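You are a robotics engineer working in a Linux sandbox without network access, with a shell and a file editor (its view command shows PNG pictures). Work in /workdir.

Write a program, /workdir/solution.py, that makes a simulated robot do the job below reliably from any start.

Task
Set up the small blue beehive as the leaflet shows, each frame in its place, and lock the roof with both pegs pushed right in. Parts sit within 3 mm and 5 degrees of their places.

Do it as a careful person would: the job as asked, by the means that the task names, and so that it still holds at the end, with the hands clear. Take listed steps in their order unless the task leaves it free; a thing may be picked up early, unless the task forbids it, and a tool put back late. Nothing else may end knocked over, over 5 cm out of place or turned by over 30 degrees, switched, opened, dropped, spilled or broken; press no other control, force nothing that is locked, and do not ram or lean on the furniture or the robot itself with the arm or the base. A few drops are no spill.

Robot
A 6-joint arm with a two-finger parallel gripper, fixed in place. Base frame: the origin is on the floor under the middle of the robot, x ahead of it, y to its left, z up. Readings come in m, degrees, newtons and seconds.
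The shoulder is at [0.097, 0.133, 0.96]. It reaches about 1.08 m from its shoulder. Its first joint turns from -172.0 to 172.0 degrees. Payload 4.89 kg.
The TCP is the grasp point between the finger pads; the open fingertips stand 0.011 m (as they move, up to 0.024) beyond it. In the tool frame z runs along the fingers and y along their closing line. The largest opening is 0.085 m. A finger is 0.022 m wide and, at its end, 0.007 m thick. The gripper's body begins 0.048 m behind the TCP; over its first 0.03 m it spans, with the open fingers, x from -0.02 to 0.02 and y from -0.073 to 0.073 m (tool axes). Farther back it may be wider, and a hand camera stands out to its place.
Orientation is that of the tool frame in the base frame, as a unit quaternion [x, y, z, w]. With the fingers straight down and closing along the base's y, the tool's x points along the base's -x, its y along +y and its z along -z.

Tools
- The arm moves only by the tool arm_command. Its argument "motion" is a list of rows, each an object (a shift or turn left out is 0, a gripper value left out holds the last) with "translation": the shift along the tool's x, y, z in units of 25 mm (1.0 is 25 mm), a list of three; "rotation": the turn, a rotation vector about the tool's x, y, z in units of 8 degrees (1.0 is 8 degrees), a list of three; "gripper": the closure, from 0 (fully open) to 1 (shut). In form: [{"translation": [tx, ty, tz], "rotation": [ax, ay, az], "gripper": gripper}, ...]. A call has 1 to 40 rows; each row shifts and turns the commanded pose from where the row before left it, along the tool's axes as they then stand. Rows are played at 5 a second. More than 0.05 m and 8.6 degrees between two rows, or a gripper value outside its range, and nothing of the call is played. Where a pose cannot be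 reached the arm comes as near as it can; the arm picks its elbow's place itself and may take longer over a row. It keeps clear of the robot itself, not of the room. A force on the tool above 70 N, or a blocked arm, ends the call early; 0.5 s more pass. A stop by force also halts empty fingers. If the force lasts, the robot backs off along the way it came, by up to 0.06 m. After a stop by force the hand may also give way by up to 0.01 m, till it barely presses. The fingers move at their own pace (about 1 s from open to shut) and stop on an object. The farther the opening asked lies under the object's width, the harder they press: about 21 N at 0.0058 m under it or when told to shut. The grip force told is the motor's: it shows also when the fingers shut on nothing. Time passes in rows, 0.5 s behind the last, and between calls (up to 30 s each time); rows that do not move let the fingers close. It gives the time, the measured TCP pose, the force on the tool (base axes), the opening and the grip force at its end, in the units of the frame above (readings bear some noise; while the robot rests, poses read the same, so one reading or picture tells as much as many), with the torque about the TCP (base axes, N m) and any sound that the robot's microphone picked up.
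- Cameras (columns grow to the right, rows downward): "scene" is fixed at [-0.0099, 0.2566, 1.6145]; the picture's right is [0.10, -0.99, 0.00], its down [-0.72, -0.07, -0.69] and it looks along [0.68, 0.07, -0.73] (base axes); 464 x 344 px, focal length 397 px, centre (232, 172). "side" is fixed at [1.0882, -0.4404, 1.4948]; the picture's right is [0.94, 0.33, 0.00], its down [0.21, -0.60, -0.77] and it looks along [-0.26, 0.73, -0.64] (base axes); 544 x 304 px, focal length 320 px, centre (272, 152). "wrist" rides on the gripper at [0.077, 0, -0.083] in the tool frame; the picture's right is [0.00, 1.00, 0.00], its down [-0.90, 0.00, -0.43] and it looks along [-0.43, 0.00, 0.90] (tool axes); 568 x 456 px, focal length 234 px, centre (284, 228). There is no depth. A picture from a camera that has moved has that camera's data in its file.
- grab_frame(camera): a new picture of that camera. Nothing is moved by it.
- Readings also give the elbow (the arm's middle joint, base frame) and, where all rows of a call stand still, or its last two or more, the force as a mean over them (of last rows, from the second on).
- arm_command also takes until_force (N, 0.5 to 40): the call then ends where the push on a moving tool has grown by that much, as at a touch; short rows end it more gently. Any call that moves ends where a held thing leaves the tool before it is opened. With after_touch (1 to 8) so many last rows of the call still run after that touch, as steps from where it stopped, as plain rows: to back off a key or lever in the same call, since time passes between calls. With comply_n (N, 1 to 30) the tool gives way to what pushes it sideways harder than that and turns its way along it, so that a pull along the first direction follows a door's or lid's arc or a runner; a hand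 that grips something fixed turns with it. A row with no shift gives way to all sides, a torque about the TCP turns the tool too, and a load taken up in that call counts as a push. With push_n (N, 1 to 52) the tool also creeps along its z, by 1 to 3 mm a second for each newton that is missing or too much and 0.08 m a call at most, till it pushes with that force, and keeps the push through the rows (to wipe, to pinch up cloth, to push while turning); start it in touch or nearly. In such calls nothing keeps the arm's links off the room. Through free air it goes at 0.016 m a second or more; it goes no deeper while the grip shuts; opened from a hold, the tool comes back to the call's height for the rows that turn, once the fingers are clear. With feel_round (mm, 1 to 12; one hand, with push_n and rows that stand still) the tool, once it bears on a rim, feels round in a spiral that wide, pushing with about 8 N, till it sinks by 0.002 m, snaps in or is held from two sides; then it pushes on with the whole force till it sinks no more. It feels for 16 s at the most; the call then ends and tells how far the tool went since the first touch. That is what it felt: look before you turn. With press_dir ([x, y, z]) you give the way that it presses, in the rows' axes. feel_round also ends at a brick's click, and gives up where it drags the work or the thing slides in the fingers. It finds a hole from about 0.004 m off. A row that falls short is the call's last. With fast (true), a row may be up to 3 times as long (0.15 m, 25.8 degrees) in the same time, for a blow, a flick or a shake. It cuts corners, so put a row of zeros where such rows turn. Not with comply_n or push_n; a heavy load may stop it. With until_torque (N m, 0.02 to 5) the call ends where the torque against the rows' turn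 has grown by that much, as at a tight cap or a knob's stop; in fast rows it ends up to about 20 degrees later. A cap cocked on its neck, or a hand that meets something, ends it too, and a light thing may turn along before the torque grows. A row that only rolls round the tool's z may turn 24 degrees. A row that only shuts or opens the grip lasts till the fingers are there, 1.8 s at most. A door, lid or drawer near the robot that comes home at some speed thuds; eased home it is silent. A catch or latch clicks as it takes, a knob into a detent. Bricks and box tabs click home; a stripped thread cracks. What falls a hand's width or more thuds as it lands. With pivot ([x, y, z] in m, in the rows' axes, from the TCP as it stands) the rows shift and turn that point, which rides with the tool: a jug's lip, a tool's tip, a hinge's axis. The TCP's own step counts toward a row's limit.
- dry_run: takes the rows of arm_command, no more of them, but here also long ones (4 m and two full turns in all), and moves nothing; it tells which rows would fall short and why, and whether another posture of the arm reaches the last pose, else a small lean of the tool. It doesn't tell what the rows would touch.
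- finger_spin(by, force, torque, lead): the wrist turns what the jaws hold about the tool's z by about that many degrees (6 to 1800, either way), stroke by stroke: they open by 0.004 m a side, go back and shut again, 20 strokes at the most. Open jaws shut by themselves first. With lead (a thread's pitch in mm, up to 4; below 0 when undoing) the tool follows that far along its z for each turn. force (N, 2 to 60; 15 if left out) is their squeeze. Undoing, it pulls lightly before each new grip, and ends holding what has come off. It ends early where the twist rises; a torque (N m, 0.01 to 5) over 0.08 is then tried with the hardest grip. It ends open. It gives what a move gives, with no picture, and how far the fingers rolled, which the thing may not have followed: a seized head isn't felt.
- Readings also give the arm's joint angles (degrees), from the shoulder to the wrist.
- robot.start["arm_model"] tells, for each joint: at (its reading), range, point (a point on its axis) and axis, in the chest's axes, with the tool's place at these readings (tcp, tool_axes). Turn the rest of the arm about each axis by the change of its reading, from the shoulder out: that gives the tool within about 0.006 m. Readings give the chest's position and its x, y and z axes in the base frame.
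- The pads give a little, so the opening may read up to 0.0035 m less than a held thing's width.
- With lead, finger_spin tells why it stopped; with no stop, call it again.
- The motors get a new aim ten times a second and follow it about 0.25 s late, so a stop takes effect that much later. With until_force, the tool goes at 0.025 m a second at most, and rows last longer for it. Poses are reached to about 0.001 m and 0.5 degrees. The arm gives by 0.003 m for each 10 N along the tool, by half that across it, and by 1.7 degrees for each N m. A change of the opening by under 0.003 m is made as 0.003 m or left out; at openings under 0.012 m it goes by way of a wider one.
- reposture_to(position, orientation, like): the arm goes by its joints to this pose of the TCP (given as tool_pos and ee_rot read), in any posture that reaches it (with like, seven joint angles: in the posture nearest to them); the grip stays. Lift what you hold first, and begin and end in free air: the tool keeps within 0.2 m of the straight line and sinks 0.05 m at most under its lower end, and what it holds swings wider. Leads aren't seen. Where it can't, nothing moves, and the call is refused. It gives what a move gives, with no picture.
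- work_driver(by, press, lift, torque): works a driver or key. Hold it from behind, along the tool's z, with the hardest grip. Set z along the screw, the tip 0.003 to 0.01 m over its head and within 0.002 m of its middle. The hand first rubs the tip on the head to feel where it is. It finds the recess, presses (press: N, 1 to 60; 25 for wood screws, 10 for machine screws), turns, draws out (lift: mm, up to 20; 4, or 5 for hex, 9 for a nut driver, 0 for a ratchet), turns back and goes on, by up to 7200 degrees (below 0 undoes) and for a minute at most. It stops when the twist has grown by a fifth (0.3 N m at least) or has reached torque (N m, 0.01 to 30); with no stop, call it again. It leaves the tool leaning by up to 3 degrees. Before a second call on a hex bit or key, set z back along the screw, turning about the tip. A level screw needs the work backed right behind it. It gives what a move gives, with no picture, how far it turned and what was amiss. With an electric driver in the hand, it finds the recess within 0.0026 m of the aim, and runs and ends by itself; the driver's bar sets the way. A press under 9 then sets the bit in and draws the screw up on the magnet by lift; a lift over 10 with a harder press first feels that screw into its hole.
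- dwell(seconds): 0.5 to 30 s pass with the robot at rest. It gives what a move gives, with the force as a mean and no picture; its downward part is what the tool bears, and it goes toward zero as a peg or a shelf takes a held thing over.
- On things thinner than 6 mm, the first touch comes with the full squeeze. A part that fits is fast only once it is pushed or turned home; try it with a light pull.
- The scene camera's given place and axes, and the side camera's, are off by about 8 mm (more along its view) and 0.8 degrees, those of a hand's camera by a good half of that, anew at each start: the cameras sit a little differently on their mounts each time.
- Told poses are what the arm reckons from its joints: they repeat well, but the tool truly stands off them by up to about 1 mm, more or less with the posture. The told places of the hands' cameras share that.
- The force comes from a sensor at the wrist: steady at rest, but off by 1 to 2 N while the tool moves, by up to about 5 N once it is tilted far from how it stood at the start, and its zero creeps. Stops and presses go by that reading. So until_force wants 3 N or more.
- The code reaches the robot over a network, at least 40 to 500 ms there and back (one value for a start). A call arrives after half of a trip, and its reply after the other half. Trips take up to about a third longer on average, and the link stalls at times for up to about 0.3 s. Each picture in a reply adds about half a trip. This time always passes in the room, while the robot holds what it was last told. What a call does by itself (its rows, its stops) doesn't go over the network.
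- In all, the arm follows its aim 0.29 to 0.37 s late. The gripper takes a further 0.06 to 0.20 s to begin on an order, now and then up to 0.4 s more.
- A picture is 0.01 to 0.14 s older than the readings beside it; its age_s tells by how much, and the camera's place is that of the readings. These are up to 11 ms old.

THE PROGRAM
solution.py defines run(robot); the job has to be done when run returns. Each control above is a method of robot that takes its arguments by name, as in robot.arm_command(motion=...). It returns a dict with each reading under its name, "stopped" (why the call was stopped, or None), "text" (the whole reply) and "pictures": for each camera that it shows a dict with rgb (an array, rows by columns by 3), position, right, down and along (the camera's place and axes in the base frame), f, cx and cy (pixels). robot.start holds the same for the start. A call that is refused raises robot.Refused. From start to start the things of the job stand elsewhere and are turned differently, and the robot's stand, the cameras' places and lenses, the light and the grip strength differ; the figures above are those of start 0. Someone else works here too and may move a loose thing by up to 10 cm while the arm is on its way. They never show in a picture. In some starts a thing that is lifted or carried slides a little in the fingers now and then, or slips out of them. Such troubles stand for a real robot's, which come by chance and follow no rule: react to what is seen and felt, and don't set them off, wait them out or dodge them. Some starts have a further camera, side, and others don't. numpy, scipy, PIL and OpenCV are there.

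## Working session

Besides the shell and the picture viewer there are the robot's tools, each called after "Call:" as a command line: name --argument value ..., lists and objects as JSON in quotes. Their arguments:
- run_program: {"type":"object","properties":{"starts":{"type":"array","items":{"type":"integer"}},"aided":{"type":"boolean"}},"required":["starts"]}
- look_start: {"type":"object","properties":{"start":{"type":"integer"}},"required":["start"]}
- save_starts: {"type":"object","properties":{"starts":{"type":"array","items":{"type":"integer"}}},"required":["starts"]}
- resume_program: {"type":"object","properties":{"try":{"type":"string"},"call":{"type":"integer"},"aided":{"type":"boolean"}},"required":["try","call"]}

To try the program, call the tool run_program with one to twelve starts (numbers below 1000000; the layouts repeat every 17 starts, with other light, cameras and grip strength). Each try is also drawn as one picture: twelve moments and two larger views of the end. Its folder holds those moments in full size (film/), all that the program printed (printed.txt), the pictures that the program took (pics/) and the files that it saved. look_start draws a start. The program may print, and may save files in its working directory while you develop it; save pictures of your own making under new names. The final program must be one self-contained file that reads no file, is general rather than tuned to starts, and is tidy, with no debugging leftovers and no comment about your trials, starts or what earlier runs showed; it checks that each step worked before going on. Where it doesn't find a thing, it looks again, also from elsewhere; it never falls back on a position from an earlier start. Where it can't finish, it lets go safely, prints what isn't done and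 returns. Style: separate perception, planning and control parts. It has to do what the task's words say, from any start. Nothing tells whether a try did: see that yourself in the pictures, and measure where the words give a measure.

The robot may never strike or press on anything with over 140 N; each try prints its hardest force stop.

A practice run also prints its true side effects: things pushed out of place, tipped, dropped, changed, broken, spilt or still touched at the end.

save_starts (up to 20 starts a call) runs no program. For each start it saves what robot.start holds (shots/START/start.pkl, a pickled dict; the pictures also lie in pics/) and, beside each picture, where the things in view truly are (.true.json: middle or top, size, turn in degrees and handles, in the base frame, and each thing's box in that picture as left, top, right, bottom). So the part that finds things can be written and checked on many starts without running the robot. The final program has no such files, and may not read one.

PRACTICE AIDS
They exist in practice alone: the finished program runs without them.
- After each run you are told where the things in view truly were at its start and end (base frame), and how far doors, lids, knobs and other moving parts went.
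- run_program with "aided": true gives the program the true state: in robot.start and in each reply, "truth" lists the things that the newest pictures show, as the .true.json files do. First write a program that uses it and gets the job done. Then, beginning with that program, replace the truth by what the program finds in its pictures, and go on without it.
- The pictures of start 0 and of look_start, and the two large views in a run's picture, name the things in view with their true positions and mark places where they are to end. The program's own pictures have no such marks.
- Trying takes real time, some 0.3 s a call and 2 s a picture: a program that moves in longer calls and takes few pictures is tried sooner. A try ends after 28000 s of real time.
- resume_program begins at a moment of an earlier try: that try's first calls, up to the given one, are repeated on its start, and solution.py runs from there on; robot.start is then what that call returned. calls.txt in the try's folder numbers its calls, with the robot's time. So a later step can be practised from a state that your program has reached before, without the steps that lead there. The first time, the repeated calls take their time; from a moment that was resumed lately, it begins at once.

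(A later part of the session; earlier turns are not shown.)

```bash
cd /workdir && cat src/i_job.py
```

```text
# ======================================================================================
# The job: looking for things
# ======================================================================================

# Where the camera is pointed, in mm from the hive; some with its distance, heading and lean.
HIVE_SIGHTS = [((0, 0, 116), 0.2, 0, -15), ((0, 0, 116), 0.2, -60, 5), ((0, 0, 116), 0.2, -130, -10),
               ((0, -40, 90), 0.25, 0, 25), ((0, 0, 116), 0.2, 60, 5), ((0, 0, 116), 0.2, 130, -10)]
SURVEY = [(-350, 70, 60), (-200, 70, 60), (-330, -120, 0), (-120, -120, 0), (80, -120, 0), (260, -120, 0),
          (420, -100, 0), (350, 70, 60), (200, 90, 60)]
SEARCH = [(x, y, 50) for x in span(440, 220) for y in (-140, 90)]
ROUND_SIGHTS = [((0, 0), 0), ((-60, 40), 70), ((60, 40), -70), ((0, -80), 0), ((0, 70), 150)]
HIGHEST = 205 * MM


class Scout:
    """Takes the hand camera round to find things, and keeps the scene up to date."""

    def __init__(self, mover, start):
        self.mover, self.start = mover, start
        self.arm, self.planner, self.scene = mover.arm, mover.planner, mover.scene

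    def room_views(self):
        """Pictures of the room: those of the start first, then new ones from high up all round the robot."""
        top = tool_pose(self.start)
        for name, picture in self.start["pictures"].items():
            yield View(picture, top, self.start["gripper_width"]) if name == "wrist" else View(picture)
        below = [([box((-2000, 2000), (-2000, 2000), (-500, -30))], pose(top[:3, 3]))]
        for bearing in (0, 40, -40, 80, -80):
            point = self.planner.arm.foot * (1, 1, 0) + apply(turn(Z, bearing), (0.5, 0, top[2, 3] + 0.1))
            legs = self.planner.route(self.arm.at, hand_pose(point, bearing), self.mover.load(), [], below)
            if legs is not None:
                self.mover.follow(legs)
                yield self.arm.look()

    def find_hive(self):
        """Finds the hive, and with it the hand camera's true place. Gives the views taken of it."""
        for room in self.room_views():
            for rough in spot_hive(room, self.start["tool_pos"][2]):
                away = rough[:3, 1] @ (rough[:3, 3] - self.planner.arm.foot) > 0
                self.scene.begin(rough @ turn(Z, 0 if away else 180))
                view = self.mover.visit(apply(rough, (0, 0, 116 * MM)), 0.36, lean=-10, height=HIGHEST)
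                found = view and sight_hive(view, self.scene.bench)
                if not found or not found.good(0.6):
                    continue
                self.scene.begin(found.at)
                views = [view, *filter(None, (self.mover.visit(apply(found.at, MM * np.array(point)), *sight)
                                              for point, *sight in HIVE_SIGHTS))]
                found, mount = calibrate(views, found.at)
                if found.good(0.6):
                    self.scene.begin(found.at)
                    self.arm.mount = mount
                    return views
        raise DeadEnd("the hive was not found")

    def survey(self):
        """Finds the hive, looks over the whole board and takes stock of the parts."""
        views = self.find_hive()
        views += filter(None, (self.mover.visit(apply(self.scene.bench, MM * np.array(spot)), 0.29) for spot in SURVEY))
        self.scene.add_board(views)
        gains = self.scene.colour_gains(views)
        self.arm.gains = self.arm.gains * gains
        for view in views:
            view.balance(gains)
        self.scene.add_parts(views)
        for kind in self.scene.missing():
            self.search(kind, self.scene.hive.middle)
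        self.scene.add_stands(views)

    def inspect(self, point):
        """Close views of a point from three sides."""
        return list(filter(None, (self.mover.visit(point, 0.21, heading, lean, 50 * MM)
                                  for heading, lean in ((0, 20), (70, 5), (-70, 5)))))

    def view_side(self, at, marks, least):
        """A view of marks on the side of a part that faces along its -y, if there is one so square on."""
        marks, bodies, ahead = apply(at, marks), self.scene.occluders(), at[:3, 1]

        def shows(eye):
            return np.mean((unit(marks - eye) @ ahead) * ~hidden(eye, marks, bodies)) > least

        heading = np.degrees(np.arctan2(ahead[1], ahead[0])) - yaw_of(self.scene.bench) - 90
        return self.mover.visit(marks.mean(0), 0.27, heading, 20, shows=shows)

    def confirm(self, part, views=()):
        """Looks closely at a loose part and fits it anew. If it is not there, it is forgotten."""
        views = [*views, *self.inspect(part.middle)]
        if part.kind == "gate":
            face = part.shape.points[part.shape.points[:, 1] < -3 * MM]
            sides = (self.view_side(part.at @ turn(Z, angle), face, least)
                     for least, angle in itertools.product((0.6, 0.4), (0, 180)))
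            views += itertools.islice(filter(None, sides), 1)
        if not self.scene.refit(part, views):
            self.scene.things.remove(part)

    def add_strays(self, views, point):
        """Takes note of the missing parts that these views of a point show, once a close look has borne them out."""
        for kind in self.scene.missing():
            part = self.scene.stray(kind, views, point)
            if part is not None:
                self.scene.things.append(part)
                self.confirm(part, views)

    def look_round(self, point, turned):
        """Looks at a point from all round, and takes note of the parts that have come there or left it.

        Those that have come are placed first: they may hide others, which would then seem to have left.
        """
        point = apply(self.scene.bench, (*apply(inverse(self.scene.bench), point)[:2], 50 * MM))
        views = list(filter(None, (self.mover.visit(point + self.scene.bench[:3, :2] @ offset * MM, 0.32,
                                                    heading + turned, height=HIGHEST)
                                   for offset, heading in ROUND_SIGHTS)))
        if len(views) < 3:
            return
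        self.add_strays(views, point)
        left = [part for part in self.scene.loose() if self.scene.has_left(part, views, point)]
        for part in left:
            self.scene.things.remove(part)
        if left:
            self.add_strays(views, point)

    def search(self, kind, near, turns=(0,)):
        """Looks for the missing parts of a kind round a point, then all over the table, the nearest spots first."""
        spots = sorted(apply(self.scene.bench, MM * np.array(SEARCH)), key=lambda spot: np.linalg.norm(spot - near))
        for turned, spot in itertools.product(turns, [near, *spots]):
            if kind in self.scene.missing():
                self.look_round(spot, turned)

    def lose(self, part):
        """Forgets where a part is, and looks for it again."""
        if part in self.scene.things:
            self.scene.things.remove(part)
        self.search(part.kind, part.middle)

    def examine(self, part):
        """Makes sure of where a loose part is, and looks for it if it is not there."""
        self.confirm(part)
        self.search(part.kind, part.middle)

    def view_front(self, at, least):
        """A view of the side of the roof that is its front if it has this pose."""
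        return self.view_side(at, ROOF_FRONT.points[::3], least)

    def orient_roof(self, roof):
        """Finds out which long side of the roof is its front, from the holes and the number on it."""
        for least, angle in itertools.product((0.55, 0.4, 0.25), (0, 180)):
            view = self.view_front(roof.at @ turn(Z, angle), least)
            if view is None:
                continue
            if not self.scene.track(roof, [view]):
                self.examine(roof)
                raise Mishap("the roof is not where it was")
            found = check(ROOF_FRONT, [view], roof.at @ turn(Z, angle), self.scene.occluders(roof))
            if found.count >= 30 and not 0.3 < found.support < 0.5:
                roof.at = roof.at @ turn(Z, angle if found.support > 0.4 else angle + 180)
                return

    def track_site(self, step, views):
        """Fits the thing that takes a step's part, and the thing that this sits on."""
        site = self.scene.parts(step.site)[0]
        for thing in (site.base, site):
            if thing is not None and thing.kind != "board":
                self.scene.track(thing, views)

    def check_hive(self):
        """Takes close views of the hive and fits it anew, also if it has been pushed aside. Gives the views."""
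        hive = self.scene.hive
        views = self.inspect(apply(hive.at, HIVE.top))
        if self.scene.track(hive, views) is False:
            moved = settle(HIVE, views, hive.at, 100, 30, RESTING, self.scene.occluders(hive))
            if moved.good(0.65, 200):
                hive.at = moved.at
        return views

    def sits(self, part, step, views):
        """Whether the views show a part in its place; None if it is out of sight."""
        self.track_site(step, views)
        site = self.scene.parts(step.site)[0]
        guesses = [site.at @ pose(-MM * short * step.way) @ step.rest for short in (0, 5, 10, 16)]
        seen = self.scene.track_placed(part, views, guesses)
        return seen and bool(step.met_by(inverse(site.at) @ part.at))

    def verify(self, part, step, views):
        """Whether a part sits in its place. Unless these views show it so, close ones are taken as well."""
        return (self.sits(part, step, views)
                or self.sits(part, step, views + self.inspect(apply(part.at, part.shape.top))))

    def displaced(self, step, views):
        """Whether a step's part has clearly left its place."""
        self.track_site(step, views)
        seated = fit(step.part.shape, views, step.part.at, SEATED, bodies=self.scene.occluders(step.part))
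        return seated.count >= 60 and seated.support < 0.6 and self.verify(step.part, step, views) is False


# ======================================================================================
# The job: taking parts and putting them in
# ======================================================================================

# Offsets from the true line for one go after another at putting a part in: ahead, aside and twisted (mm).
NUDGES = [(0, 0, 0), (0, 0, 0), (1, 0, 0), (-1, 0, 0), (0, 1, 0), (0, -1, 0), (0, 0, 1), (0, 0, -1),
          (2, 0, 0), (-2, 0, 0)]
# How far short of its place in each of these things a part may be felt to stop, and still count as there (mm).
SHORTFALL = {"hive": 2.2, "roof": 2.2, "crown board": 4.5, "board": 6}


class Fitter:
    """Takes parts and puts them in their places, checking each move by sight and by touch."""

    def __init__(self, mover, scout):
        self.mover, self.scout = mover, scout
        self.arm, self.planner, self.scene = mover.arm, mover.planner, mover.scene
        self.handling = Handling(self.planner, self.scene)
        self.gripped, self.wedged, self.origin, self.trail = None, False, None, []

    def review(self, part):
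        """Looks at a part and what lies round it. Whatever has left its place is looked for again."""
        view = self.arm.look()
        lost = [part] if self.scene.track(part, [view]) is False else [
            thing for thing in self.scene.loose()
            if thing is not part and np.linalg.norm(thing.middle - part.middle) < 0.2 and self.scene.gone(thing, view)]
        if lost:
            self.mover.back_off()
            self.scout.lose(lost[0])
            raise Mishap(f"the {lost[0].kind} is not where it was")

    def drag(self, part, tool, move):
        """Presses lightly on a part with the shut fingers, and draws it over the ground."""
        self.arm.shut()
        if self.mover.travel(shift(z=LIFT) @ tool):
            self.review(part)
            self.mover.feel(shift(z=-6 * MM) @ tool, 4, 2 * MM)
            self.mover.feel(shift(z=-2.5 * MM) @ self.arm.aim, 12, 1 * MM)
            self.mover.feel(pose(move) @ self.arm.aim, 8, 3 * MM)
            self.mover.follow([line(self.arm.at, shift(z=LIFT) @ self.arm.at)])
            part.at = pose((self.arm.at - tool)[:3, 3] * (1, 1, 0)) @ part.at

    def shove(self, tool, move):
        """Pushes the hive aside with the shut fingers, and looks where it has come to stand."""
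        self.arm.shut()
        if self.mover.travel(tool):
            self.mover.reach(pose(move) @ tool, 20, 2 * MM)
            pushed = max(0, gap(tool, self.arm.at)[0] - RUN_UP)
            self.scene.hive.at = pose(pushed * unit(move)) @ self.scene.hive.at
            self.mover.follow([line(self.arm.at, tool)])
            self.scout.check_hive()

    def make_room(self, part, step):
        """Shifts a part that no grip reaches, or as a last resort the hive that hems it in."""
        dragging, shoving = step and self.handling.plan_nudge(part, step), self.handling.plan_shove(part)
        if not dragging and not (shoving and self.handling.troubles(part)):
            dragging = self.handling.plan_drag(part)
        if dragging:
            self.drag(part, *dragging)
        elif shoving:
            self.shove(*shoving)

    def come_to(self, part, step):
        """Brings the open hand before a part. Gives the way to take it and the step that the grip is for."""
        for _ in range(3):
            plan = (step and self.handling.plan(part, step)) or self.handling.plan_aside(part)
            if plan is None:
                self.make_room(part, step)
                break
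            taking, target = plan
            planned = part.at = part.at @ taking.symmetry
            before = self.planner.standoff(planned @ taking.grip.tool, Load(taking.opening), self.scene.bodies(part))
            if not self.mover.travel(before):
                self.handling.failed.append(planned @ taking.grip.tool)
                continue
            self.arm.open(taking.opening)
            self.review(part)
            if part.kind == "cork":
                part.at = min((part.at @ turn(Z, angle) for angle in span(30, 1)), key=lambda at: gap(at, planned)[1])
            distance, angle = gap(planned @ taking.grip.tool, part.at @ taking.grip.tool)
            if distance < 4 * MM and angle < 5:
                self.mover.follow([line(self.arm.at, part.at @ inverse(planned) @ self.arm.at)])
                return taking, target
        self.handling.failed.append(pose(part.middle))
        self.scout.examine(part)
        raise Mishap(f"the hand cannot get at the {part.kind}")

    def close_in(self, part, taking):
        """Puts the fingers round a part and shuts them. Tells what went wrong, if anything."""
        for _ in range(2):
            aim = part.at @ taking.grip.tool
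            if not self.mover.reach(aim, 5, 4 * MM):
                return f"the fingers met something at the {part.kind}"
            self.review(part)
            if gap(aim, part.at @ taking.grip.tool)[0] > 3 * MM:
                return f"the {part.kind} is not quite where it was"
            if gap(self.arm.at, part.at @ taking.grip.tool)[0] < 1.2 * MM:
                break
        self.arm.shut()
        if not -5 * MM < self.arm.opening - taking.grip.width < 2.5 * MM:
            self.arm.open(taking.opening)
            return f"the grip on the {part.kind} failed"
        return None

    def take(self, part, step):
        """Takes a part and lifts it a little. Gives the step that the grip is for."""
        taking, target = self.come_to(part, step)
        trouble = self.close_in(part, taking)
        if trouble:
            self.handling.failed.append(part.at @ taking.grip.tool)
            self.mover.back_off()
            self.scout.examine(part)
            raise Mishap(trouble)
        off = untwist(inverse(part.at @ taking.grip.tool) @ self.arm.at) * (1, 0, 1, 0, 1, 0)
        self.origin, self.trail = part.at, []
        square = taking.grip.square
        self.wedged = self.arm.opening > square.width + 0.4 * MM
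        self.mover.held, self.mover.width, self.mover.bumped = part, max(square.width, self.arm.opening), False
        part.base, part.local = self.arm, inverse((taking.grip if self.wedged else square).tool @ twist(off))
        self.gripped = part.local
        out = self.planner.way_out(self.arm.at, self.mover.load(), self.scene.bodies(part))
        self.mover.feel(shift(z=LIFT) @ self.arm.at if out is None else out, 14, 3 * MM)
        return target

    def tool_for(self, step, local):
        """Where the tool is when the held part has this pose in the step's site."""
        return self.scene.site(step) @ local @ inverse(self.mover.held.local)

    def line_up(self, step, stop):
        """Holds the part at a stop before its place, by what the camera sees of both."""
        for _ in range(3):
            aim = self.tool_for(step, stop)
            if gap(self.arm.aim, aim)[0] > 1 * MM and not self.mover.reach(aim, 8, 5 * MM):
                raise Mishap(f"the {step.kind} met something on its way")
            view = self.arm.look()
            self.gripped = self.scene.track_held(self.mover.held, view, self.gripped, self.wedged, self.mover.bumped)
            self.scout.track_site(step, [view])
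            if gap(aim, self.tool_for(step, stop))[0] < 2 * MM:
                break

    def slide_in(self, step, ahead, aside, twisted):
        """One go at moving the part from the last stop into its place, nudged by so many millimetres off the true
        line. It goes on until it is felt to arrive, or as far as the fingers can. Tells whether it got there."""
        part, side, last_stop = self.mover.held, self.arm.at[:3, 1], self.tool_for(step, step.stops[-1])
        way = self.scene.site(step)[:3, :3] @ step.way
        early = self.handling.release_gap(self.tool_for(step, step.place), self.mover.width, way,
                                          self.scene.bodies(part))
        if early is None:
            early = self.handling.release_gap(self.tool_for(step, step.place), self.mover.width, way,
                                              self.scene.bodies(part), -0.7 * MM)
        if early is None:
            raise Mishap(f"the {step.kind} has shifted too far in the fingers")
        middle, across = pose(part.middle), np.array([unit(np.cross(side, way)), side])
        spin = turn(way, np.degrees(twisted * 1.5 * MM / max(part.shape.radius, 0.05)))
        start = pose(MM * np.array([ahead, aside]) @ across) @ middle @ spin @ inverse(middle) @ last_stop
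        self.mover.feel(start, 8, 3 * MM)
        self.arm.trim(start, across, 0.55 * MM)
        end = self.tool_for(step, step.before(early))
        depth = (end - self.arm.at)[:3, 3] @ way + (0 if early else 6 * MM)
        self.mover.feel(pose(depth * way) @ self.arm.aim, 6 if step.site == "roof" else 4, 1.5 * MM)
        if (end - self.arm.at)[:3, 3] @ way > SHORTFALL[step.site] * MM:
            self.mover.follow([line(self.arm.at, last_stop)])
            return False
        if early:
            self.arm.trim(end, across[1:], 0.4 * MM)
        return True

    def put_in(self, step):
        """Brings the held part into its place, as far as the fingers can go with it."""
        if not self.mover.travel(self.tool_for(step, step.stops[0])):
            raise Mishap(f"there is no way for the {step.kind}")
        for stop in step.stops:
            self.line_up(step, stop)
            self.trail.append(self.arm.at)
        for number, nudge in enumerate(NUDGES):
            if number:
                self.line_up(step, step.stops[-1])
            if self.slide_in(step, *nudge):
                return
        raise Mishap(f"the {step.kind} does not go in")

    def let_go(self, step):
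        """Lets go of the part where the step has brought it, and draws back. Gives the part if it sits in its place."""
        part, site = self.mover.release(), self.scene.parts(step.site)[0]
        part.at = site.at @ step.rest
        self.mover.back_off()
        views = [self.arm.look()]
        if step.site == "board":
            if not self.scene.track(part, views):
                self.scout.examine(part)
            return None
        part.attach(site)
        if part.kind == "roof":
            views += filter(None, [self.scout.view_front(part.at, 0.4)])
        if not self.scout.verify(part, step, views):
            part.attach(None)
            self.scout.examine(part)
            raise Mishap(f"the {part.kind} does not sit right")
        if part.kind == "roof" and check(ROOF_FRONT, views, part.at).support < 0.3:
            part.attach(None)
            part.at = part.at @ turn(Z, 180)
            raise Mishap("the roof is on back to front")
        return part

    def move(self, part, step):
        """Takes a part towards a step's place, or without a step out of the way. Gives it once it sits in its place."""
        target = self.take(part, step)
        self.put_in(target)
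        return self.let_go(target)

    def put_back(self):
        """Sets the held part down: on a free stretch of the board, or where it was taken from."""
        part, bodies = self.mover.held, self.scene.bodies(self.mover.held)
        while self.trail:
            self.mover.feel(self.trail.pop(), 15, 5 * MM)
        back = [set_down(part.kind, inverse(self.scene.parts("board")[0].at) @ self.origin)]
        spots = [(self.handling.placing(inverse(part.local), self.mover.width, spot, bodies), spot)
                 for _, spot in self.handling.spots(part)]
        spots = [spot for _, spot in sorted((pair for pair in spots if pair[0] is not None), key=lambda pair: pair[0])]
        for spot in back + spots if self.origin[2, 2] > 0.999 and part.kind != "gate" else spots + back:
            if self.mover.travel(self.tool_for(spot, spot.stops[0])):
                self.put_in(spot)
                self.let_go(spot)
                return

    def empty_hand(self):
        """After a mishap: puts back what is still held, and looks for what has slipped out."""
        try:
            if self.mover.holds():
                self.handling.failed.append(self.origin @ inverse(self.gripped))
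                self.put_back()
        except Mishap as mishap:
            print(f"while putting it back: {mishap}")
        if self.mover.holds():
            self.arm.feel(shift(z=-self.arm.at[2, 3] + self.scene.bench[2, 3]) @ self.arm.at, 4, 4 * MM)
        if self.mover.held is not None:
            part = self.mover.release()
            self.scene.things.remove(part)
            self.mover.back_off()
            self.scout.lose(part)

    def push_home(self, step):
        """Pushes a peg right in with the shut fingers. Tells whether it was felt to be in."""
        def tool(distance):
            return self.scene.parts("roof")[0].at @ step.before(distance) @ PEG_PUSH.tool

        self.arm.shut()
        if not self.mover.travel(tool(25 * MM)):
            raise Mishap("there is no way to the peg")
        self.scout.track_site(step, [self.arm.look()])
        self.mover.feel(tool(-3 * MM), 4, 1.5 * MM)
        short = (tool(0) - self.arm.at)[:3, 3] @ self.scene.parts("roof")[0].at[:3, 1]
        self.mover.follow([line(self.arm.at, tool(25 * MM))])
        return short < 2.5 * MM

    def square_up(self, step):
        """Looks straight at a seated peg, and pinches its head square if it has rolled round. Tells whether it did."""
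        roof, grip = self.scene.parts("roof")[0], grips("peg")[1]
        self.arm.open(grip.width + 12 * MM)
        before = self.planner.standoff(roof.at @ step.place @ grip.tool, self.mover.load(),
                                       self.scene.bodies(step.part))
        if before is None or not self.mover.travel(before):
            return False
        view = self.arm.look()
        self.scout.track_site(step, [view])
        aside, roll = self.scene.peg_offset(step, view)
        if abs(roll) < 4:
            return False
        aim = roof.at @ step.place @ shift(aside, -1 * MM, -1.5 * MM) @ grip.tool
        if self.mover.reach(aim, 5, 4 * MM):
            self.arm.trim(aim, roof.at[:3, :1].T, 0.4 * MM)
            self.arm.shut()
            self.arm.open(grip.width + 4 * MM)
        self.mover.back_off()
        return True


# ======================================================================================
# The job: the leaflet's steps in their order
# ======================================================================================

MOST_MISHAPS, MOST_GOES = 7, 14
COVERS = {"crown board": FRAMES, "roof": ("crown board", "cork", "queen cage")}
# Besides mishaps, these are what views that show too little to work with can raise.
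SETBACKS = (Mishap, ValueError, LookupError, cv2.error)


class Job:
    def __init__(self, robot):
        planner, self.scene = Planner(robot.start), Scene()
        self.mover = Mover(Arm(robot, planner.bracket), planner, self.scene)
        self.scout = Scout(self.mover, robot.start)
        self.fitter = Fitter(self.mover, self.scout)
        self.steps, self.locked = leaflet(), False
        self.goes, self.mishaps = collections.Counter(), collections.Counter()

    def steps_of(self, *kinds):
        return [step for step in self.steps if step.kind in kinds]

    def choose(self, step):
        """The loose part for a step. Of two alike, it is one that lies in the other's way, else the one that has given
        less trouble, else the nearer one."""
        self.scout.search(step.kind, self.scene.hive.middle, (35, -35))
        if step.kind in self.scene.missing():
            raise DeadEnd(f"the {step.kind} was not found")
        handling = self.fitter.handling
        return min((part for part in self.scene.loose() if part.kind == step.kind),
                   key=lambda part: (not handling.in_the_way(part, step), handling.troubles(part),
                                     np.linalg.norm(part.middle - self.scene.hive.middle)))

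    def found_in_place(self, step):
        """A loose part that has come to sit in the step's place already, or None."""
        site = self.scene.parts(step.site)[0]
        for part in self.scene.loose():
            if part.kind == step.kind and step.met_by(inverse(site.at) @ part.at):
                part.attach(site)
                return part
        return None

    def recheck(self, steps, views):
        """Makes sure that the parts of these steps still sit in their places; else they are to be done again."""
        for step in steps:
            if self.scout.displaced(step, views):
                part, step.part = step.part, None
                part.attach(None)
                self.scout.examine(part)
                step.part = self.found_in_place(step)
        if any(step.part is None for step in steps):
            raise Mishap("an earlier part has left its place")

    def carry_out(self, step):
        """One go at a step. Before the crown board or the roof covers other parts, those are checked once more."""
        if step.kind in COVERS:
            self.recheck(self.steps_of(*COVERS[step.kind]), self.scout.check_hive())
        elif self.mishaps[step.name] > 1 and step.site == "hive":
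            self.scout.check_hive()
        part = self.choose(step)
        if part.kind == "roof":
            self.scout.orient_roof(part)
        step.part = self.found_in_place(step)
        if step.part is not None:
            return
        if blocker := self.fitter.handling.blocker(part, step):
            self.fitter.move(blocker, None)
        else:
            step.part = self.fitter.move(part, step)

    def push_in(self, pegs):
        for step in pegs:
            if not any(self.fitter.push_home(step) for _ in range(3)):
                raise Mishap(f"{step.name}: it does not go right in")

    def lock(self):
        """Pushes both pegs right in, with their heads square, and looks at the finished hive once more."""
        pegs = self.steps_of("peg")
        self.push_in(pegs)
        for _ in range(2):
            pinched = [step for step in pegs if self.fitter.square_up(step)]
            if not pinched:
                break
            self.push_in(pinched)
        roof = self.scene.parts("roof")[0]
        views = list(filter(None, [self.mover.visit(apply(roof.at, (0, -75 * MM, 0)), 0.25, 0, 25)]))
        self.recheck(pegs, views)
        self.locked = True

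    def next_task(self):
        """The name of what is to be done next, and the call that has a go at it."""
        if not self.scene.parts("board"):
            return "taking stock", self.scout.survey
        for step in self.steps:
            if step.part is None:
                return step.name, functools.partial(self.carry_out, step)
        return "pegs pushed right in", self.lock

    def work(self):
        while not self.locked:
            name, task = self.next_task()
            self.goes[name] += 1
            if self.goes[name] > MOST_GOES or self.mishaps[name] > MOST_MISHAPS:
                raise DeadEnd(f"too many tries at: {name}")
            try:
                self.fitter.empty_hand()
                task()
            except SETBACKS as setback:
                print(f"{name}: {setback}")
                self.mishaps[name] += 1

    def run(self):
        try:
            self.work()
            print("the hive is set up and locked")
        except DeadEnd as trouble:
            undone = [step.name for step in self.steps if step.part is None]
            print(f"gave up ({trouble}); not done: {', '.join([*undone, 'pegs pushed right in'])}")
        with contextlib.suppress(*SETBACKS):
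            self.fitter.empty_hand()
            if self.scene.hive is not None:
                self.mover.visit(self.scene.hive.middle, 0.4, lean=10)


def run(robot):
    Job(robot).run()
```

```bash
cd /workdir && cat src/b_shapes.py; head -c 1500 runs/044_start144/calls.txt; ls runs/043_start0; cat roll0.py | head -80
```

```text
# ======================================================================================
# Shapes
# ======================================================================================

def hive_shape():
    """Origin under the middle of the rim; x to the right and y to the back, as seen from the entrance."""
    shape = Shape(3)
    for side in (-1, 1):
        shape.solids += [box((side * 90, side * 102), (-67, 67), (12, 116)),
                         box((-102, 102), (side * 61, side * 67), (12, 116)),
                         box((-102, 102), (side * 55, side * 67), (12, 98))]
        shape.edge((-102, side * 67, 116), (102, side * 67, 116), Z, side * Y, tag="rim")
        shape.edge((side * 102, -67, 116), (side * 102, 67, 116), Z, side * X, tag="rim")
        shape.edge((-90, side * 61, 116), (90, side * 61, 116), Z, -side * Y, tag="inside")
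        shape.edge((side * 90, -61, 116), (side * 90, 61, 116), Z, -side * X, tag="inside")
        shape.edge((-82, side * 55, 98), (82, side * 55, 98), Z, -side * Y, tag="inside")
        for end in (-1, 1):
            shape.edge((side * 102, end * 67, 12), (side * 102, end * 67, 116), side * X, end * Y, tag="corner")
            for x in (12, 24, 48, 60):
                shape.edge((side * x, end * 55, 98), (side * x, end * 55, 103), -end * Y, -end * Y, tag="inside")
        shape.edge((side * 33, -67, 12), (side * 102, -67, 12), -Y, Z, Shape.CONCAVE, "foot")
        shape.ring((side * 54, -67, 86), -Y, 4.5, tag="hole")
        shape.solids += [box((side * 25.3, side * 32), (-80, -67), (12, 40)),
                         box((side * 19, side * 32), (-80, -77), (12, 40))]
        shape.edge((side * 32, -80, 12), (side * 32, -80, 39.5), -Y, side * X, tag="guide")
        shape.edge((side * 19, -80, 12), (side * 19, -80, 39.5), -Y, -side * X, tag="guide")
        shape.edge((side * 32, -80, 40), (side * 32, -67, 40), Z, side * X, tag="guide")
        shape.edge((side * 19, -80, 12), (side * 32, -80, 12), -Y, Z, Shape.CONCAVE, "guide")
        shape.block(sorted((side * 102, side * 118)), (-50, 50), (56, 68), skip=("+-"[side > 0] + "x",), tag="wood")
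    shape.block((-102, 102), (-100, 67), (0, 12), skip=("+y", "-z"), tag="wood")
    return shape.finish()


def frame_shape(kind):
    """Origin in the middle of the top; y along the top bar."""
    shape = Shape(3)
    if kind == "feeder":
        shape.block((-11, 11), (-60, 60), (-12, 0), skip=("-z",), tag="bar")
        shape.block((-11, 11), (-48, 48), (-85, -12), skip=("+z",), tag="body")
        shape.outline(rectangle(8, 45, -1), Z, "mark")
    else:
        shape.block((-11, 11), (-60, 60), (-12, 0), tag="bar")
        shape.block((-9, 9), (-48, 48), (-85, -12), skip=("+z",), tag="body")
    if kind == "honey":
        shape.outline(rectangle(7, 35, 0), Z, "mark")
    return shape.finish()


def rack_shape():
    """The rack that the frames come in. Origin under its middle; x along the row of frames."""
    shape = Shape(4)
    for side in (-1, 1):
        shape.block((-115, 115), sorted((side * 55, side * 67)), (0, 85), skip=("-z",))
        shape.solids.append(box((-75, 75), (side * 55, side * 67), (85, 90)))
    return shape.finish()


def board_shape():
    """The board that the kit is laid out on. Origin in the middle of its top."""
    shape = Shape(8)
    shape.block((-420, 420), (-165, 165), (-12, 0), skip=("-z",))
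    return shape.finish()


def gate_shape():
    shape = Shape(2)
    shape.block((-24, 24), (-4, 4), (0, 52), tag="plate")
    for side, x in itertools.product((-1, 1), (-11, 0, 11)):
        corners = np.array([(x + dx, 4 * side, z) for dx, z in ((-3, 2), (3, 2), (3, 10), (-3, 10))])
        shape.outline(corners, side * Y, "hole", Shape.FINE)
    return shape.finish()


def holder_shape():
    """The stand that the gate comes in, in the gate's frame. It also has a socket for the queen cage."""
    shape = Shape(3)
    shape.block((-29, 71), (-26, 26), (0, 22), skip=("-z", "+x"))
    shape.solids = [box((-29, 71), (-26, -4.5), (0, 22)), box((-29, 71), (4.5, 26), (0, 22)),
                    box((-29, -25), (-26, 26), (0, 22)), box((25, 71), (-26, 26), (0, 22))]
    shape.block((71, 106), (-26, 26), (0, 40), skip=("-z",))
    shape.outline(rectangle(6, 16.2, 40, 89), Z, "socket")
    return shape.finish()


def crown_shape():
    shape = Shape(2.5)
    shape.plate(102, 67, (5, 11), "board")
    shape.outline(rectangle(6, 16, 11, -18), Z, "slot")
    shape.ring((72, 0, 11), Z, 10.5, tag="hole")
    shape.rod((23, 0, 17.5), (23, 0, 28.5), 10, (9.7, 9.7), "knob")
    shape.solids += [box((17, 29), (-6, 6), (11, 18)), box((-89, 89), (-60, 60), (0, 5))]
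    return shape.finish()


def cork_shape():
    shape = Shape(2)
    shape.rod((0, 0, 9), (0, 0, 23), 14, (13.8, 13), "head")
    shape.rod((0, 0, 0), (0, 0, 9), 9.3, (8.5, None), "stub")
    return shape.finish()


def cork_section():
    """The outline that the cork shows from above when it lies on its side."""
    shape = Shape(2)
    shape.solids = cork_shape().solids
    shape.outline(np.array([(x * side, 0, z) for side in (1, -1)
                            for x, z in ((8.5, 0), (9.3, 9), (14, 9), (14, 23))[::side]]), Y)
    return shape.finish()


def cage_shape():
    shape = Shape(2)
    shape.block((-8, 8), (-18, 18), (40, 54), tag="head", inset=0.8)
    shape.block((-5, 5), (-15, 15), (0, 40), skip=("+z",), tag="body")
    return shape.finish()


def peg_shape():
    """Origin on the axis, where the pin leaves the head; y along the pin."""
    shape = Shape(1.5)
    shape.block((-8, 8), (-24, 0), (-8, 8), tag="head", inset=1.5)
    shape.rod((0, 0, 0), (0, 18, 0), 3.7, (None, None), "pin")
    shape.ring((0, 21, 0), Y, 2, True, "pin")
    shape.solids.append(box((-2, 2), (18, 21), (-2, 2)))
    return shape.finish()


def roof_shape():
    shape = Shape(4)
    shape.block((-110, 110), (-75, 75), (0, 78), skip=("+z",), tag="wall")
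    shape.solids.append(Solid(MM * np.array([(x, y, z) for x in (-114, 114)
                                             for y, z in ((-81, 78), (81, 78), (0, 100))])))
    for side in (-1, 1):
        slope = (0, side * 22, 81)
        shape.edge((-114, side * 81, 78), (114, side * 81, 78), slope, -Z, tag="top")
        for end in (-1, 1):
            shape.edge((end * 114, side * 81, 78), (end * 114, 0, 100), slope, end * X, tag="top")
        shape.ring((side * 54, -75, 11), -Y, 4.5, tag="front")
    shape.ring((0, -75, 50), -Y, 18, tag="front")
    shape.block((-50, 50), (-8, 8), (98, 118), tag="handle", inset=1.5)
    return shape.finish()


WIDEST = 0.085
GRIPPER_BODY = box((-38, 38), (-43, 43), (-130, -78))
HAND_CAMERA = box((60, 92), (-46, 46), (-112, -76))
CAMERA_BRACKET = box((30, 60), (-15, 15), (-125, -95))


def fingertip(opening):
    """How far the fingertips stand beyond the TCP."""
    return -0.0329 + np.sqrt(0.0571 ** 2 - (opening / 2 - 0.006) ** 2)


@functools.cache
def hand_solids(millimetres):
    """The gripper at an opening, in the tool frame: pad, bracket and two links for each finger, then the palm."""
    half, tip = millimetres / 2, fingertip(millimetres * MM) / MM
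    profiles = [
        (11, [(half, tip), (half + 7, tip), (half, tip - 38), (half + 7, tip - 38)]),
        (7.5, [(half + 7, tip - 5), (half + 14, tip - 7), (half + 7, tip - 45), (half + 15, tip - 45)]),
        (20, [(half + 2, tip - 46), (half + 7, tip - 41), (half + 14, tip - 45), (5, -80), (20, -84)]),
        (14, [(half + 7, tip - 45), (half + 25, tip - 44), (half + 31, tip - 52), (20, -88), (56 + 0.4 * half, -88)])]
    fingers = [Solid(MM * np.array([(sign * x, side * y, z) for y, z in profile for sign in (-1, 1)]))
               for side in (-1, 1) for x, profile in profiles]
    return fingers + [box((-30, 30), (-22, 22), (-90, -62))]
1 4.6 s arm_command
2 4.7 s grab_frame
3 8.9 s arm_command
4 8.9 s grab_frame
5 12.9 s arm_command
6 12.9 s grab_frame
7 17.1 s arm_command
8 17.1 s grab_frame
9 23.7 s arm_command
10 23.7 s grab_frame
11 27.6 s arm_command
12 27.7 s grab_frame
13 31.8 s arm_command
14 31.9 s grab_frame
15 41.1 s arm_command
16 41.2 s grab_frame
17 43.7 s arm_command
18 43.7 s grab_frame
19 46.9 s arm_command
20 46.9 s grab_frame
21 49.8 s arm_command
22 49.9 s grab_frame
23 52.6 s arm_command
24 52.7 s grab_frame
25 55.4 s arm_command
26 55.5 s grab_frame
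27 58.0 s arm_command
28 58.0 s grab_frame
29 60.8 s arm_command
30 60.8 s grab_frame
31 63.3 s arm_command
32 63.4 s grab_frame
33 94.7 s arm_command
34 94.7 s grab_frame
35 98.9 s arm_command
36 98.9 s grab_frame
37 105.9 s arm_command
38 105.9 s grab_frame
39 110.1 s arm_command
40 110.2 s grab_frame
41 117.6 s arm_command
42 117.6 s grab_frame
43 125.8 s arm_command
44 125.9 s grab_frame
45 130.0 s arm_command
46 130.1 s grab_frame
47 137.1 s arm_command
48 137.2 s grab_frame
49 141.3 s arm_command
50 141.4 s grab_frame
51 148.8 s arm_command
52 148.8 s grab_frame
53 157.0 s arm_command
54 157.1 s grab_frame
55 161.2 s arm_command
56 161.3 s grab_frame
57 168.3 s arm_command
58 168.4 s grab_frame
59 172.5 s arm_command
60 172.6 s grab_frame
61 179.3 s arm_command
62 179.4 s grab_frame
63 187.2 s arm_command
64 187.3 s grab_frame
65 191.4 s arm_command
66 191.5 s grab_frame
67 199.1 s arm_command
68 199.2 s grab_frame
69 203.9 s arm_commcalls.txt
film
film.png
log.txt
pics
printed.txt
solution.py
views.pkl
_leaflet=leaflet
def leaflet(): return [s for s in _leaflet() if s.kind in ('crown board','roof','peg')]
_rng=np.random.default_rng()
def _roll(self,step):
    if step.kind=='peg' and step.site=='roof' and _rng.random()<0.7:
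        a=_rng.choice([-16,-9,9,16]); at=self.mover.held.at; log('   ROLL',a)
        self.arm.feel(at@turn(Y,a)@inverse(at)@self.arm.aim,15,2*MM)
wrap_method(Fitter,'let_go',before=_roll)
wrap_method(Scene,'peg_offset',after=lambda self,c,r,step,v: log('   PEG',step.name,'aside %.1f roll %.1f'%(r[0]*1000,r[1]),[(o['tilt'],round(1000*apply(inverse(self.bench),o['centre'])[1],1)) for o in sorted(VIEWS[-1]['truth'],key=lambda o:o['centre'][0]) if o['name']=='roof peg']))
```

View /workdir/runs/044_start144/film.png

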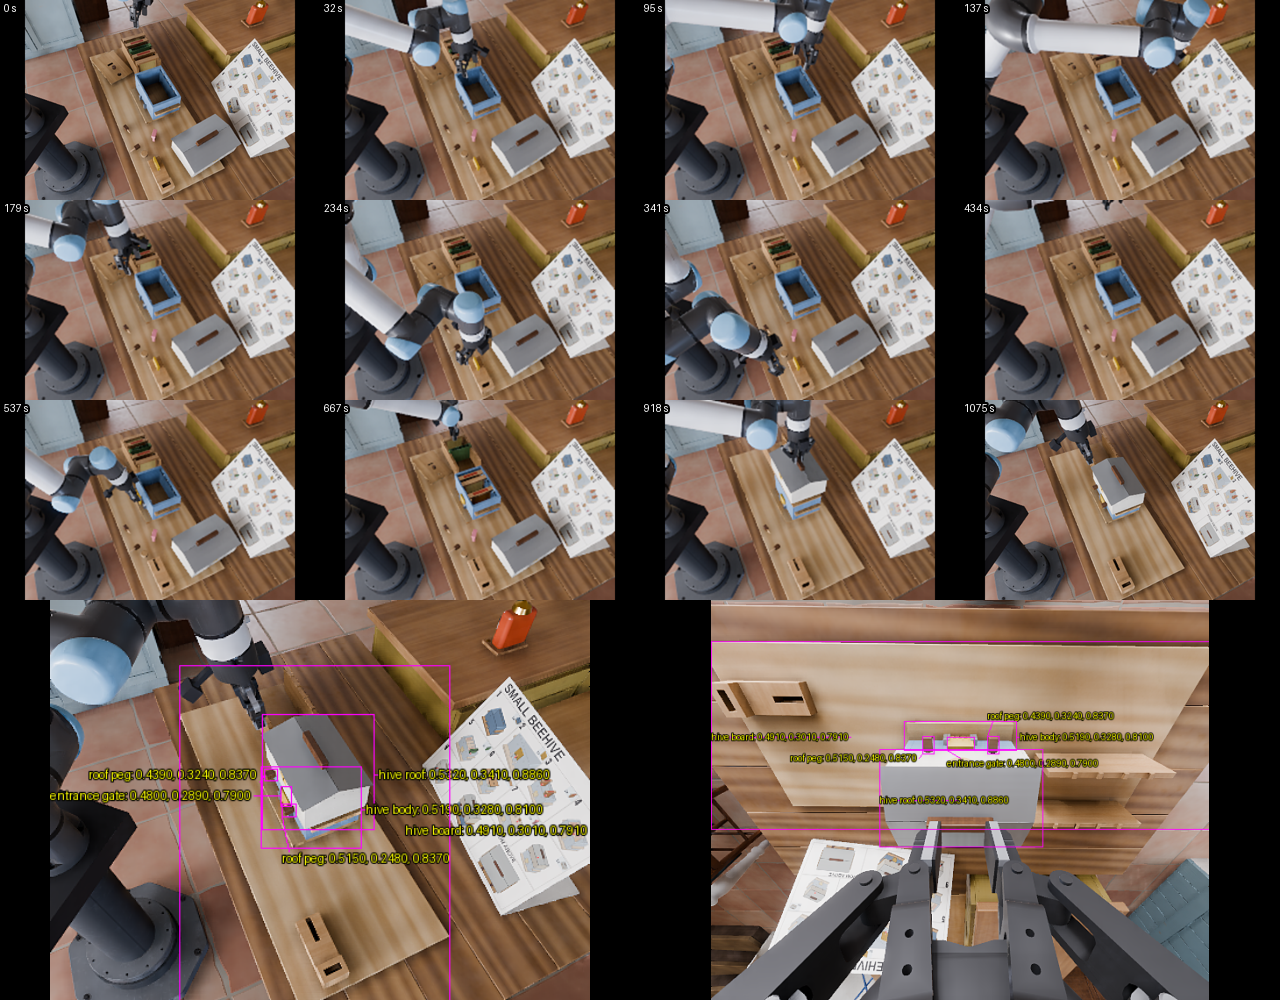

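```bash
cd /workdir && for s in 141 144; do echo == $s; awk '{print $4}' runs/044_start$s/calls.txt | sort | uniq -c; tail -1 runs/044_start$s/calls.txt; done; ls runs/044_start144/pics | head -8; ls runs/044_start144/pics | wc -l; cat runs/044_start144/pics/$(ls runs/044_start144/pics | grep json | sed -n 5p) | head -c 700
```

```text
== 141
    211 arm_command
     97 grab_frame
308 677.8 s grab_frame
== 144
    291 arm_command
    161 grab_frame
452 1074.9 s grab_frame
000_scene.json
000_scene.png
000_side.json
000_side.png
000_wrist.json
000_wrist.png
002_wrist.json
002_wrist.png
328
{"position": [0.5209, 0.3298, 1.0648], "right": [-0.7007, 0.7134, -0.0037], "down": [0.7012, 0.6896, 0.1809], "along": [0.1317, 0.1241, -0.9835], "f": 234.0, "cx": 284.0, "cy": 228.0, "age_s": 0.042}
```

```bash
cd /workdir && cat rp.py | head -80; echo ------; cat src/d4_scene.py
```

```text
"""views of a clean run, from its pics folder"""
from c2 import *
def picture(path):
    p=json.load(open(path[:-4]+'.json')); p['rgb']=np.array(Image.open(path).convert('RGB')); return p
def replay(run,opening=lambda k:0.0853):
    start=pickle.load(open(f"shots/{int(run.split('start')[1])%17}/start.pkl",'rb'))
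    files=sorted(glob.glob(f'runs/{run}/pics/*_wrist.png'))
    first=picture(files[0])
    bracket=inverse(tool_pose(start))@camera_pose(start['pictures']['wrist'])
    vs=[]
    for k,f in enumerate(files[1:]):
        v=View(picture(f)); v.tool=v.told@inverse(bracket); v.opening=opening(k); v.file=f; vs.append(v)
    room=[View(picture(f)) for f in sorted(glob.glob(f'runs/{run}/pics/000_s*.png'))]
    return vs,room,start
def stock(vs,H0,n=16):
    found,mount=calibrate(vs[:7],H0)
    for v in vs: v.camera=v.told@mount
    sc=Scene(); sc.begin(found.at); sc.add_board(vs[:n]); sc.add_parts(vs[:n])
    return sc,mount,found
def hive_from(x,y): return flat_pose(x,y,0.81,-45)@shift(0,0.0165,-0.058)
def listing(sc): return [(t.kind,show6(inverse(sc.bench)@t.at).round(1).tolist()) for t in sc.things]
------
# ======================================================================================
# Perception: what stands where
# ======================================================================================

STEADY = freedom((1.2, 1.2, 0.35), (0.05, 0.05, 1.2))
SEATED = freedom(0.6, 0.6)
RESTING = freedom((30, 30, 0.8), (0.1, 0.1, 20))
TILTED = freedom((30, 30, 6), (5, 5, 20))
FIRM = freedom((0.25, 0.15, 0.25), (0.1, 0.25, 0.15))
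# Ways in which a held part may have shifted: the support below which each is tried, the least number of edge points
# that it takes, its freedom, and the grid that is searched.
SLIDES = [(0.92, 0, freedom((0.4, 0.2, 4), (0.3, 1, 0.4)), offset_grid(zs=span(9, 1.5) + 6)),
          (0.8, 0, freedom((0.4, 0.2, 4), (0.3, 4, 0.4)),
           offset_grid(zs=span(12, 1.5) + 3, turns=span(20, 2.5), axis=Y)),
          (0.7, 80, freedom((3, 0.4, 6), (1.5, 8, 2)),
           offset_grid(span(12, 1.5), zs=span(12, 1.5) + 3, turns=span(20, 2.5), axis=Y))]
TWISTS = [(0.8, 0, freedom((1, 0.4, 4), (1, 3, 10)), offset_grid(zs=span(6, 1.5) + 3, turns=span(30, 1)))]
WEDGES = [(0.85, 0, freedom((1, 1.5, 3), (5, 2, 5)), offset_grid(zs=span(3, 1.5), turns=span(14, 1), axis=axis))
          for axis in (X, Z)]
ROLLING = offset_grid(span(1.5, 1.5), span(1.5, 1.5), turns=span(42, 3), axis=Y), 3, freedom((1.5, 1.5, 1), (1, 10, 2))
GROUNDS = MM * np.array([0, -12])  # the board and the table
LEDGES = MM * np.array([12, 22, 122])  # the hive's floor, the gate's holder and the crown board
TABLE = [box((-900, 900), (-500, 900), (-100, -12))]
LEAFLET = [box((-900, 900), (255, 900), (-12, 275))]
ROOF_FRONT = SHAPES["roof"].only("front")
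ROOF_PLACE = shift(z=75 * MM)
FRAMES = ("honey frame", "wax frame", "feeder")
BOARD_COLOUR = np.array([0.408, 0.333, 0.259])


class Thing:
    """A part of the kit, or a stand. While it sits in another thing or in the hand, it moves with that."""

    def __init__(self, kind, shape, at):
        self.kind, self.shape = kind, shape
        self.base, self.local = None, at

    @property
    def at(self):
        return self.local if self.base is None else self.base.at @ self.local

    @at.setter
    def at(self, at):
        self.local = at if self.base is None else inverse(self.base.at) @ at

    @property
    def middle(self):
        return apply(self.at, self.shape.middle)

    def attach(self, base):
        at, self.base = self.at, base
        self.at = at


def levelled(at):
    return flat_pose(*at[:3, 3], yaw_of(at))


class Scene:
    """What is known to stand on the table. `bench` is the frame of the hive as it was first found."""

    def __init__(self):
        self.hive, self.bench, self.things = None, None, []

    def begin(self, hive):
        self.hive = Thing("hive", HIVE, hive)
        self.bench = hive
        self.things = [self.hive]

    def bodies(self, *without):
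        return [(TABLE, self.bench), (LEAFLET, self.bench)] + [
            (thing.shape.solids, thing.at) for thing in self.things if thing not in without]

    def occluders(self, *without):
        return self.bodies(*without)[2:]

    def blanket(self, height):
        """A body that covers the whole table up to a height, for ways that must clear things not yet seen."""
        return [box((-900, 900), (-500, 900), (-100, height / MM))], self.bench

    def parts(self, kind):
        return [thing for thing in self.things if thing.kind == kind]

    def loose(self):
        return [thing for thing in self.things if thing.kind in SHAPES and thing.base is None]

    def missing(self):
        return [kind for kind, count in COUNTS.items() if len(self.parts(kind)) < count]

    def site(self, step):
        """The pose of the thing that takes a step's part. A peg goes through the roof and the hive: for it, the
        pose is shifted sideways so that the place lies between their two holes."""
        at = self.parts(step.site)[0].at
        if step.site != "roof":
            return at
        hole = step.place[:3, 3]
        return at @ shift(x=(apply(inverse(at) @ self.hive.at @ ROOF_PLACE, hole) - hole)[0] / 2)

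    def add_board(self, views):
        found = settle(BOARD, views, self.bench @ shift(y=-55 * MM), 40, 4, bodies=self.occluders())
        self.things.append(Thing("board", BOARD, found.at))

    def colour_gains(self, views):
        """The factors for red, green and blue that give the board its own colour in these views."""
        points = apply(self.parts("board")[0].at, MM * np.array([(x, y, 1) for x, y in lattice(span(400, 20),
                                                                                              span(140, 20))]))
        seen = np.median(np.vstack([view.values_at(view.rgb, points, self.occluders()) for view in views]), 0)
        return np.clip(BOARD_COLOUR * seen.sum() / seen, 0.75, 1.33)

    def find(self, kind, faces, views, middle, size, levels):
        area = self.bench @ shift(*apply(inverse(self.bench), middle)[:2])
        return find(SHAPES[kind], faces, views, area, size, levels, self.bodies()[:1] + self.occluders(),
                    COUNTS[kind] - len(self.parts(kind)))

    def add_parts(self, views):
        """Takes stock of the parts as they are laid out."""
        for kind in self.missing():
            poses = self.find(kind, top_faces(kind), views, apply(self.bench, (0.02, -0.04, 0)), (1.2, 0.6), GROUNDS)
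            self.things += [Thing(kind, SHAPES[kind], at) for at in poses]
        self.add_stands(views)

    def stray(self, kind, views, middle):
        """A missing part that these views of a point seem to show, however it may lie; or None."""
        small, shape = tumbled_faces(kind), SHAPES[kind]
        level = self.find(kind, top_faces(kind) + small, views, middle, (0.44, 0.44),
                          [*GROUNDS, *LEDGES] if small else GROUNDS)
        guesses = [] if small else guess_poses(kind, views, middle, 0.25, self.bodies())
        best = likeliest(shape, views, level + guesses, self.occluders())
        if best.good(0.6, 100):
            level = [at for at in level if apart(shape, at, best.at) < 4 * MM] or [best.at]
        if level and (kind not in FRAMES or frame_kind(views, level[0], self.occluders()) == kind):
            return Thing(kind, shape, level[0])
        return None

    def add_stands(self, views):
        """Adds the stands that the feeder and the gate come in."""
        for feeder in self.parts("feeder"):
            self.add_stand("rack", RACK, views, [feeder.at @ shift(x * MM, 0, -97 * MM) for x in span(92, 46)])
        for gate in self.parts("gate"):
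            self.add_stand("holder", HOLDER, views, [gate.at, gate.at @ turn(Z, 180)])

    def add_stand(self, kind, shape, views, guesses):
        if self.parts(kind):
            return
        near = nearest_views(views, guesses[0][:3, 3] + 0.05 * Z, 4) or views
        found = max((settle(shape, near, at, 4, 2, bodies=self.occluders(), tries=1) for at in guesses),
                    key=lambda found: found.support)
        self.things.append(Thing(kind, shape, found.at))

    def gone(self, thing, view):
        """Whether the view shows clearly that a thing is no longer where it was."""
        found = fit(thing.shape, [view], thing.at, STEADY, (4, 3, 2), self.occluders(thing))
        return (found.count >= max(50, len(thing.shape.points) / 6) and found.support < 0.3
                and unit(view.eye - thing.middle)[2] > 0.6)

    def has_left(self, thing, views, point):
        """Whether views from all round a point show that a loose part is no longer where it was. While another part
        is missing, a poor fit is enough: that one may have knocked it away and lie in its stead."""
        if self.missing() and np.linalg.norm(thing.middle - point) < 0.2:
            found = fit(thing.shape, views, thing.at, STEADY, bodies=self.occluders(thing))
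            if found.count >= 400 and found.support < 0.47:
                return True
        return self.gone(thing, views[0]) and self.track(thing, views) is False

    def track(self, thing, views):
        """Fits a resting thing near where it was last seen. Tells whether it is there; None if it is out of sight."""
        bodies = self.occluders(thing)
        at = levelled(thing.at) if thing is self.hive else thing.at
        found = fit(thing.shape, views, at, STEADY, bodies=bodies)
        if found.count < (120 if thing is self.hive else 25):
            return None
        if found.support < 0.72:
            moved = settle(thing.shape, views, at, 8, 8, RESTING, bodies)
            found = moved if moved.good(found.support + 0.1, 40) else found
        if found.support < 0.65 and thing is not self.hive and thing.shape.radius > 40 * MM:
            tilted = fit(thing.shape, views, found.at, TILTED, (6, 5, 4, 3, 2, 1.5, 1.5), bodies)
            found = tilted if tilted.good(found.support + 0.15, 40) else found
        if found.good(0.5):
            thing.at = found.at
        return found.good(0.5)

    def refit(self, thing, views):
        """Fits a loose part anew, however it may lie. Tells whether it is there."""
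        bodies = self.occluders(thing)
        steady = fit(thing.shape, views, thing.at, STEADY, bodies=bodies)
        free = likeliest(thing.shape, views, [thing.at], bodies)
        turned = free.count and gap(free.at, thing.at)[1] > 45 and free.evidence > steady.evidence
        found = free if turned or free.good(steady.support + 0.08, 50) else steady
        there = (found.good(0.55 if found.at[2, 2] > 0.999 else 0.67, 40)
                 and stands_out(thing.shape, views, found.at, bodies))
        if there:
            thing.at = found.at
        return there

    def track_placed(self, thing, views, guesses):
        """Fits a part that may not have gone all the way in. Tells whether it is there; None if it is out of sight."""
        bodies = self.occluders(thing)
        found = fit(thing.shape, views, guesses[0], SEATED, bodies=bodies)
        if found.count < 20:
            return None
        if found.support < 0.9:
            other = max((fit(thing.shape, views, guess, TILTED, (8, 6, 5, 4, 3, 2, 1.5, 1.5), bodies)
                         for guess in guesses), key=lambda other: other.support)
            found = other if other.support > found.support + 0.12 else found
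        if found.good(0.55):
            thing.at = found.at
        return found.good(0.55)

    def peg_offset(self, step, view):
        """How far a seated peg's head is off to the side, and how far it has rolled round its pin."""
        peg, rest = step.part, self.parts("roof")[0].at @ step.rest
        found = best_fit(peg.shape, [view], rest, rest, *ROLLING, self.occluders(peg))
        local = inverse(rest) @ (found.at if found.good(0.7, 20) else rest)
        return apply(local, (0, -12 * MM, 0))[0], np.degrees(untwist(local)[4])

    def track_held(self, thing, view, gripped, wedged, bumped):
        """Fits the part in the hand, given its pose there so far. Gives that pose, or a new one if it has slid.

        Left to itself, a part only sinks between the pads: any other shift has to show very clearly.
        """
        side = view.tool[:3, 1]
        ahead = unit(np.cross(side, -Z))
        pads = pose(apply(view.tool, (0, 0, fingertip(view.opening) - 6 * MM)),
                    np.column_stack([ahead, side, np.cross(ahead, side)]))
        at, bodies = view.tool @ gripped, self.occluders(thing)
        firm = found = fit(thing.shape, [view], at, FIRM, bodies=bodies, frame=pads)
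        shifts = [*(WEDGES if wedged else ()), *SLIDES, *(TWISTS if thing.kind == "crown board" else ())]
        for enough, least, free, grid in shifts:
            if found.support < enough and firm.count >= least:
                slid = best_fit(thing.shape, [view], at, pads, grid, 2, free, bodies)
                sunk = apply(at - slid.at, thing.shape.middle)[2] > 1 * MM and gap(at, slid.at)[1] < 3
                needed = max(found.support + 0.1, 0 if sunk or wedged or bumped else firm.support + 0.33)
                found = slid if slid.good(needed) and apart(thing.shape, found.at, slid.at) > 1.3 * MM else found
        if not found.good(0.5):
            return gripped
        thing.at = found.at
        return gripped if found is firm else thing.local
```

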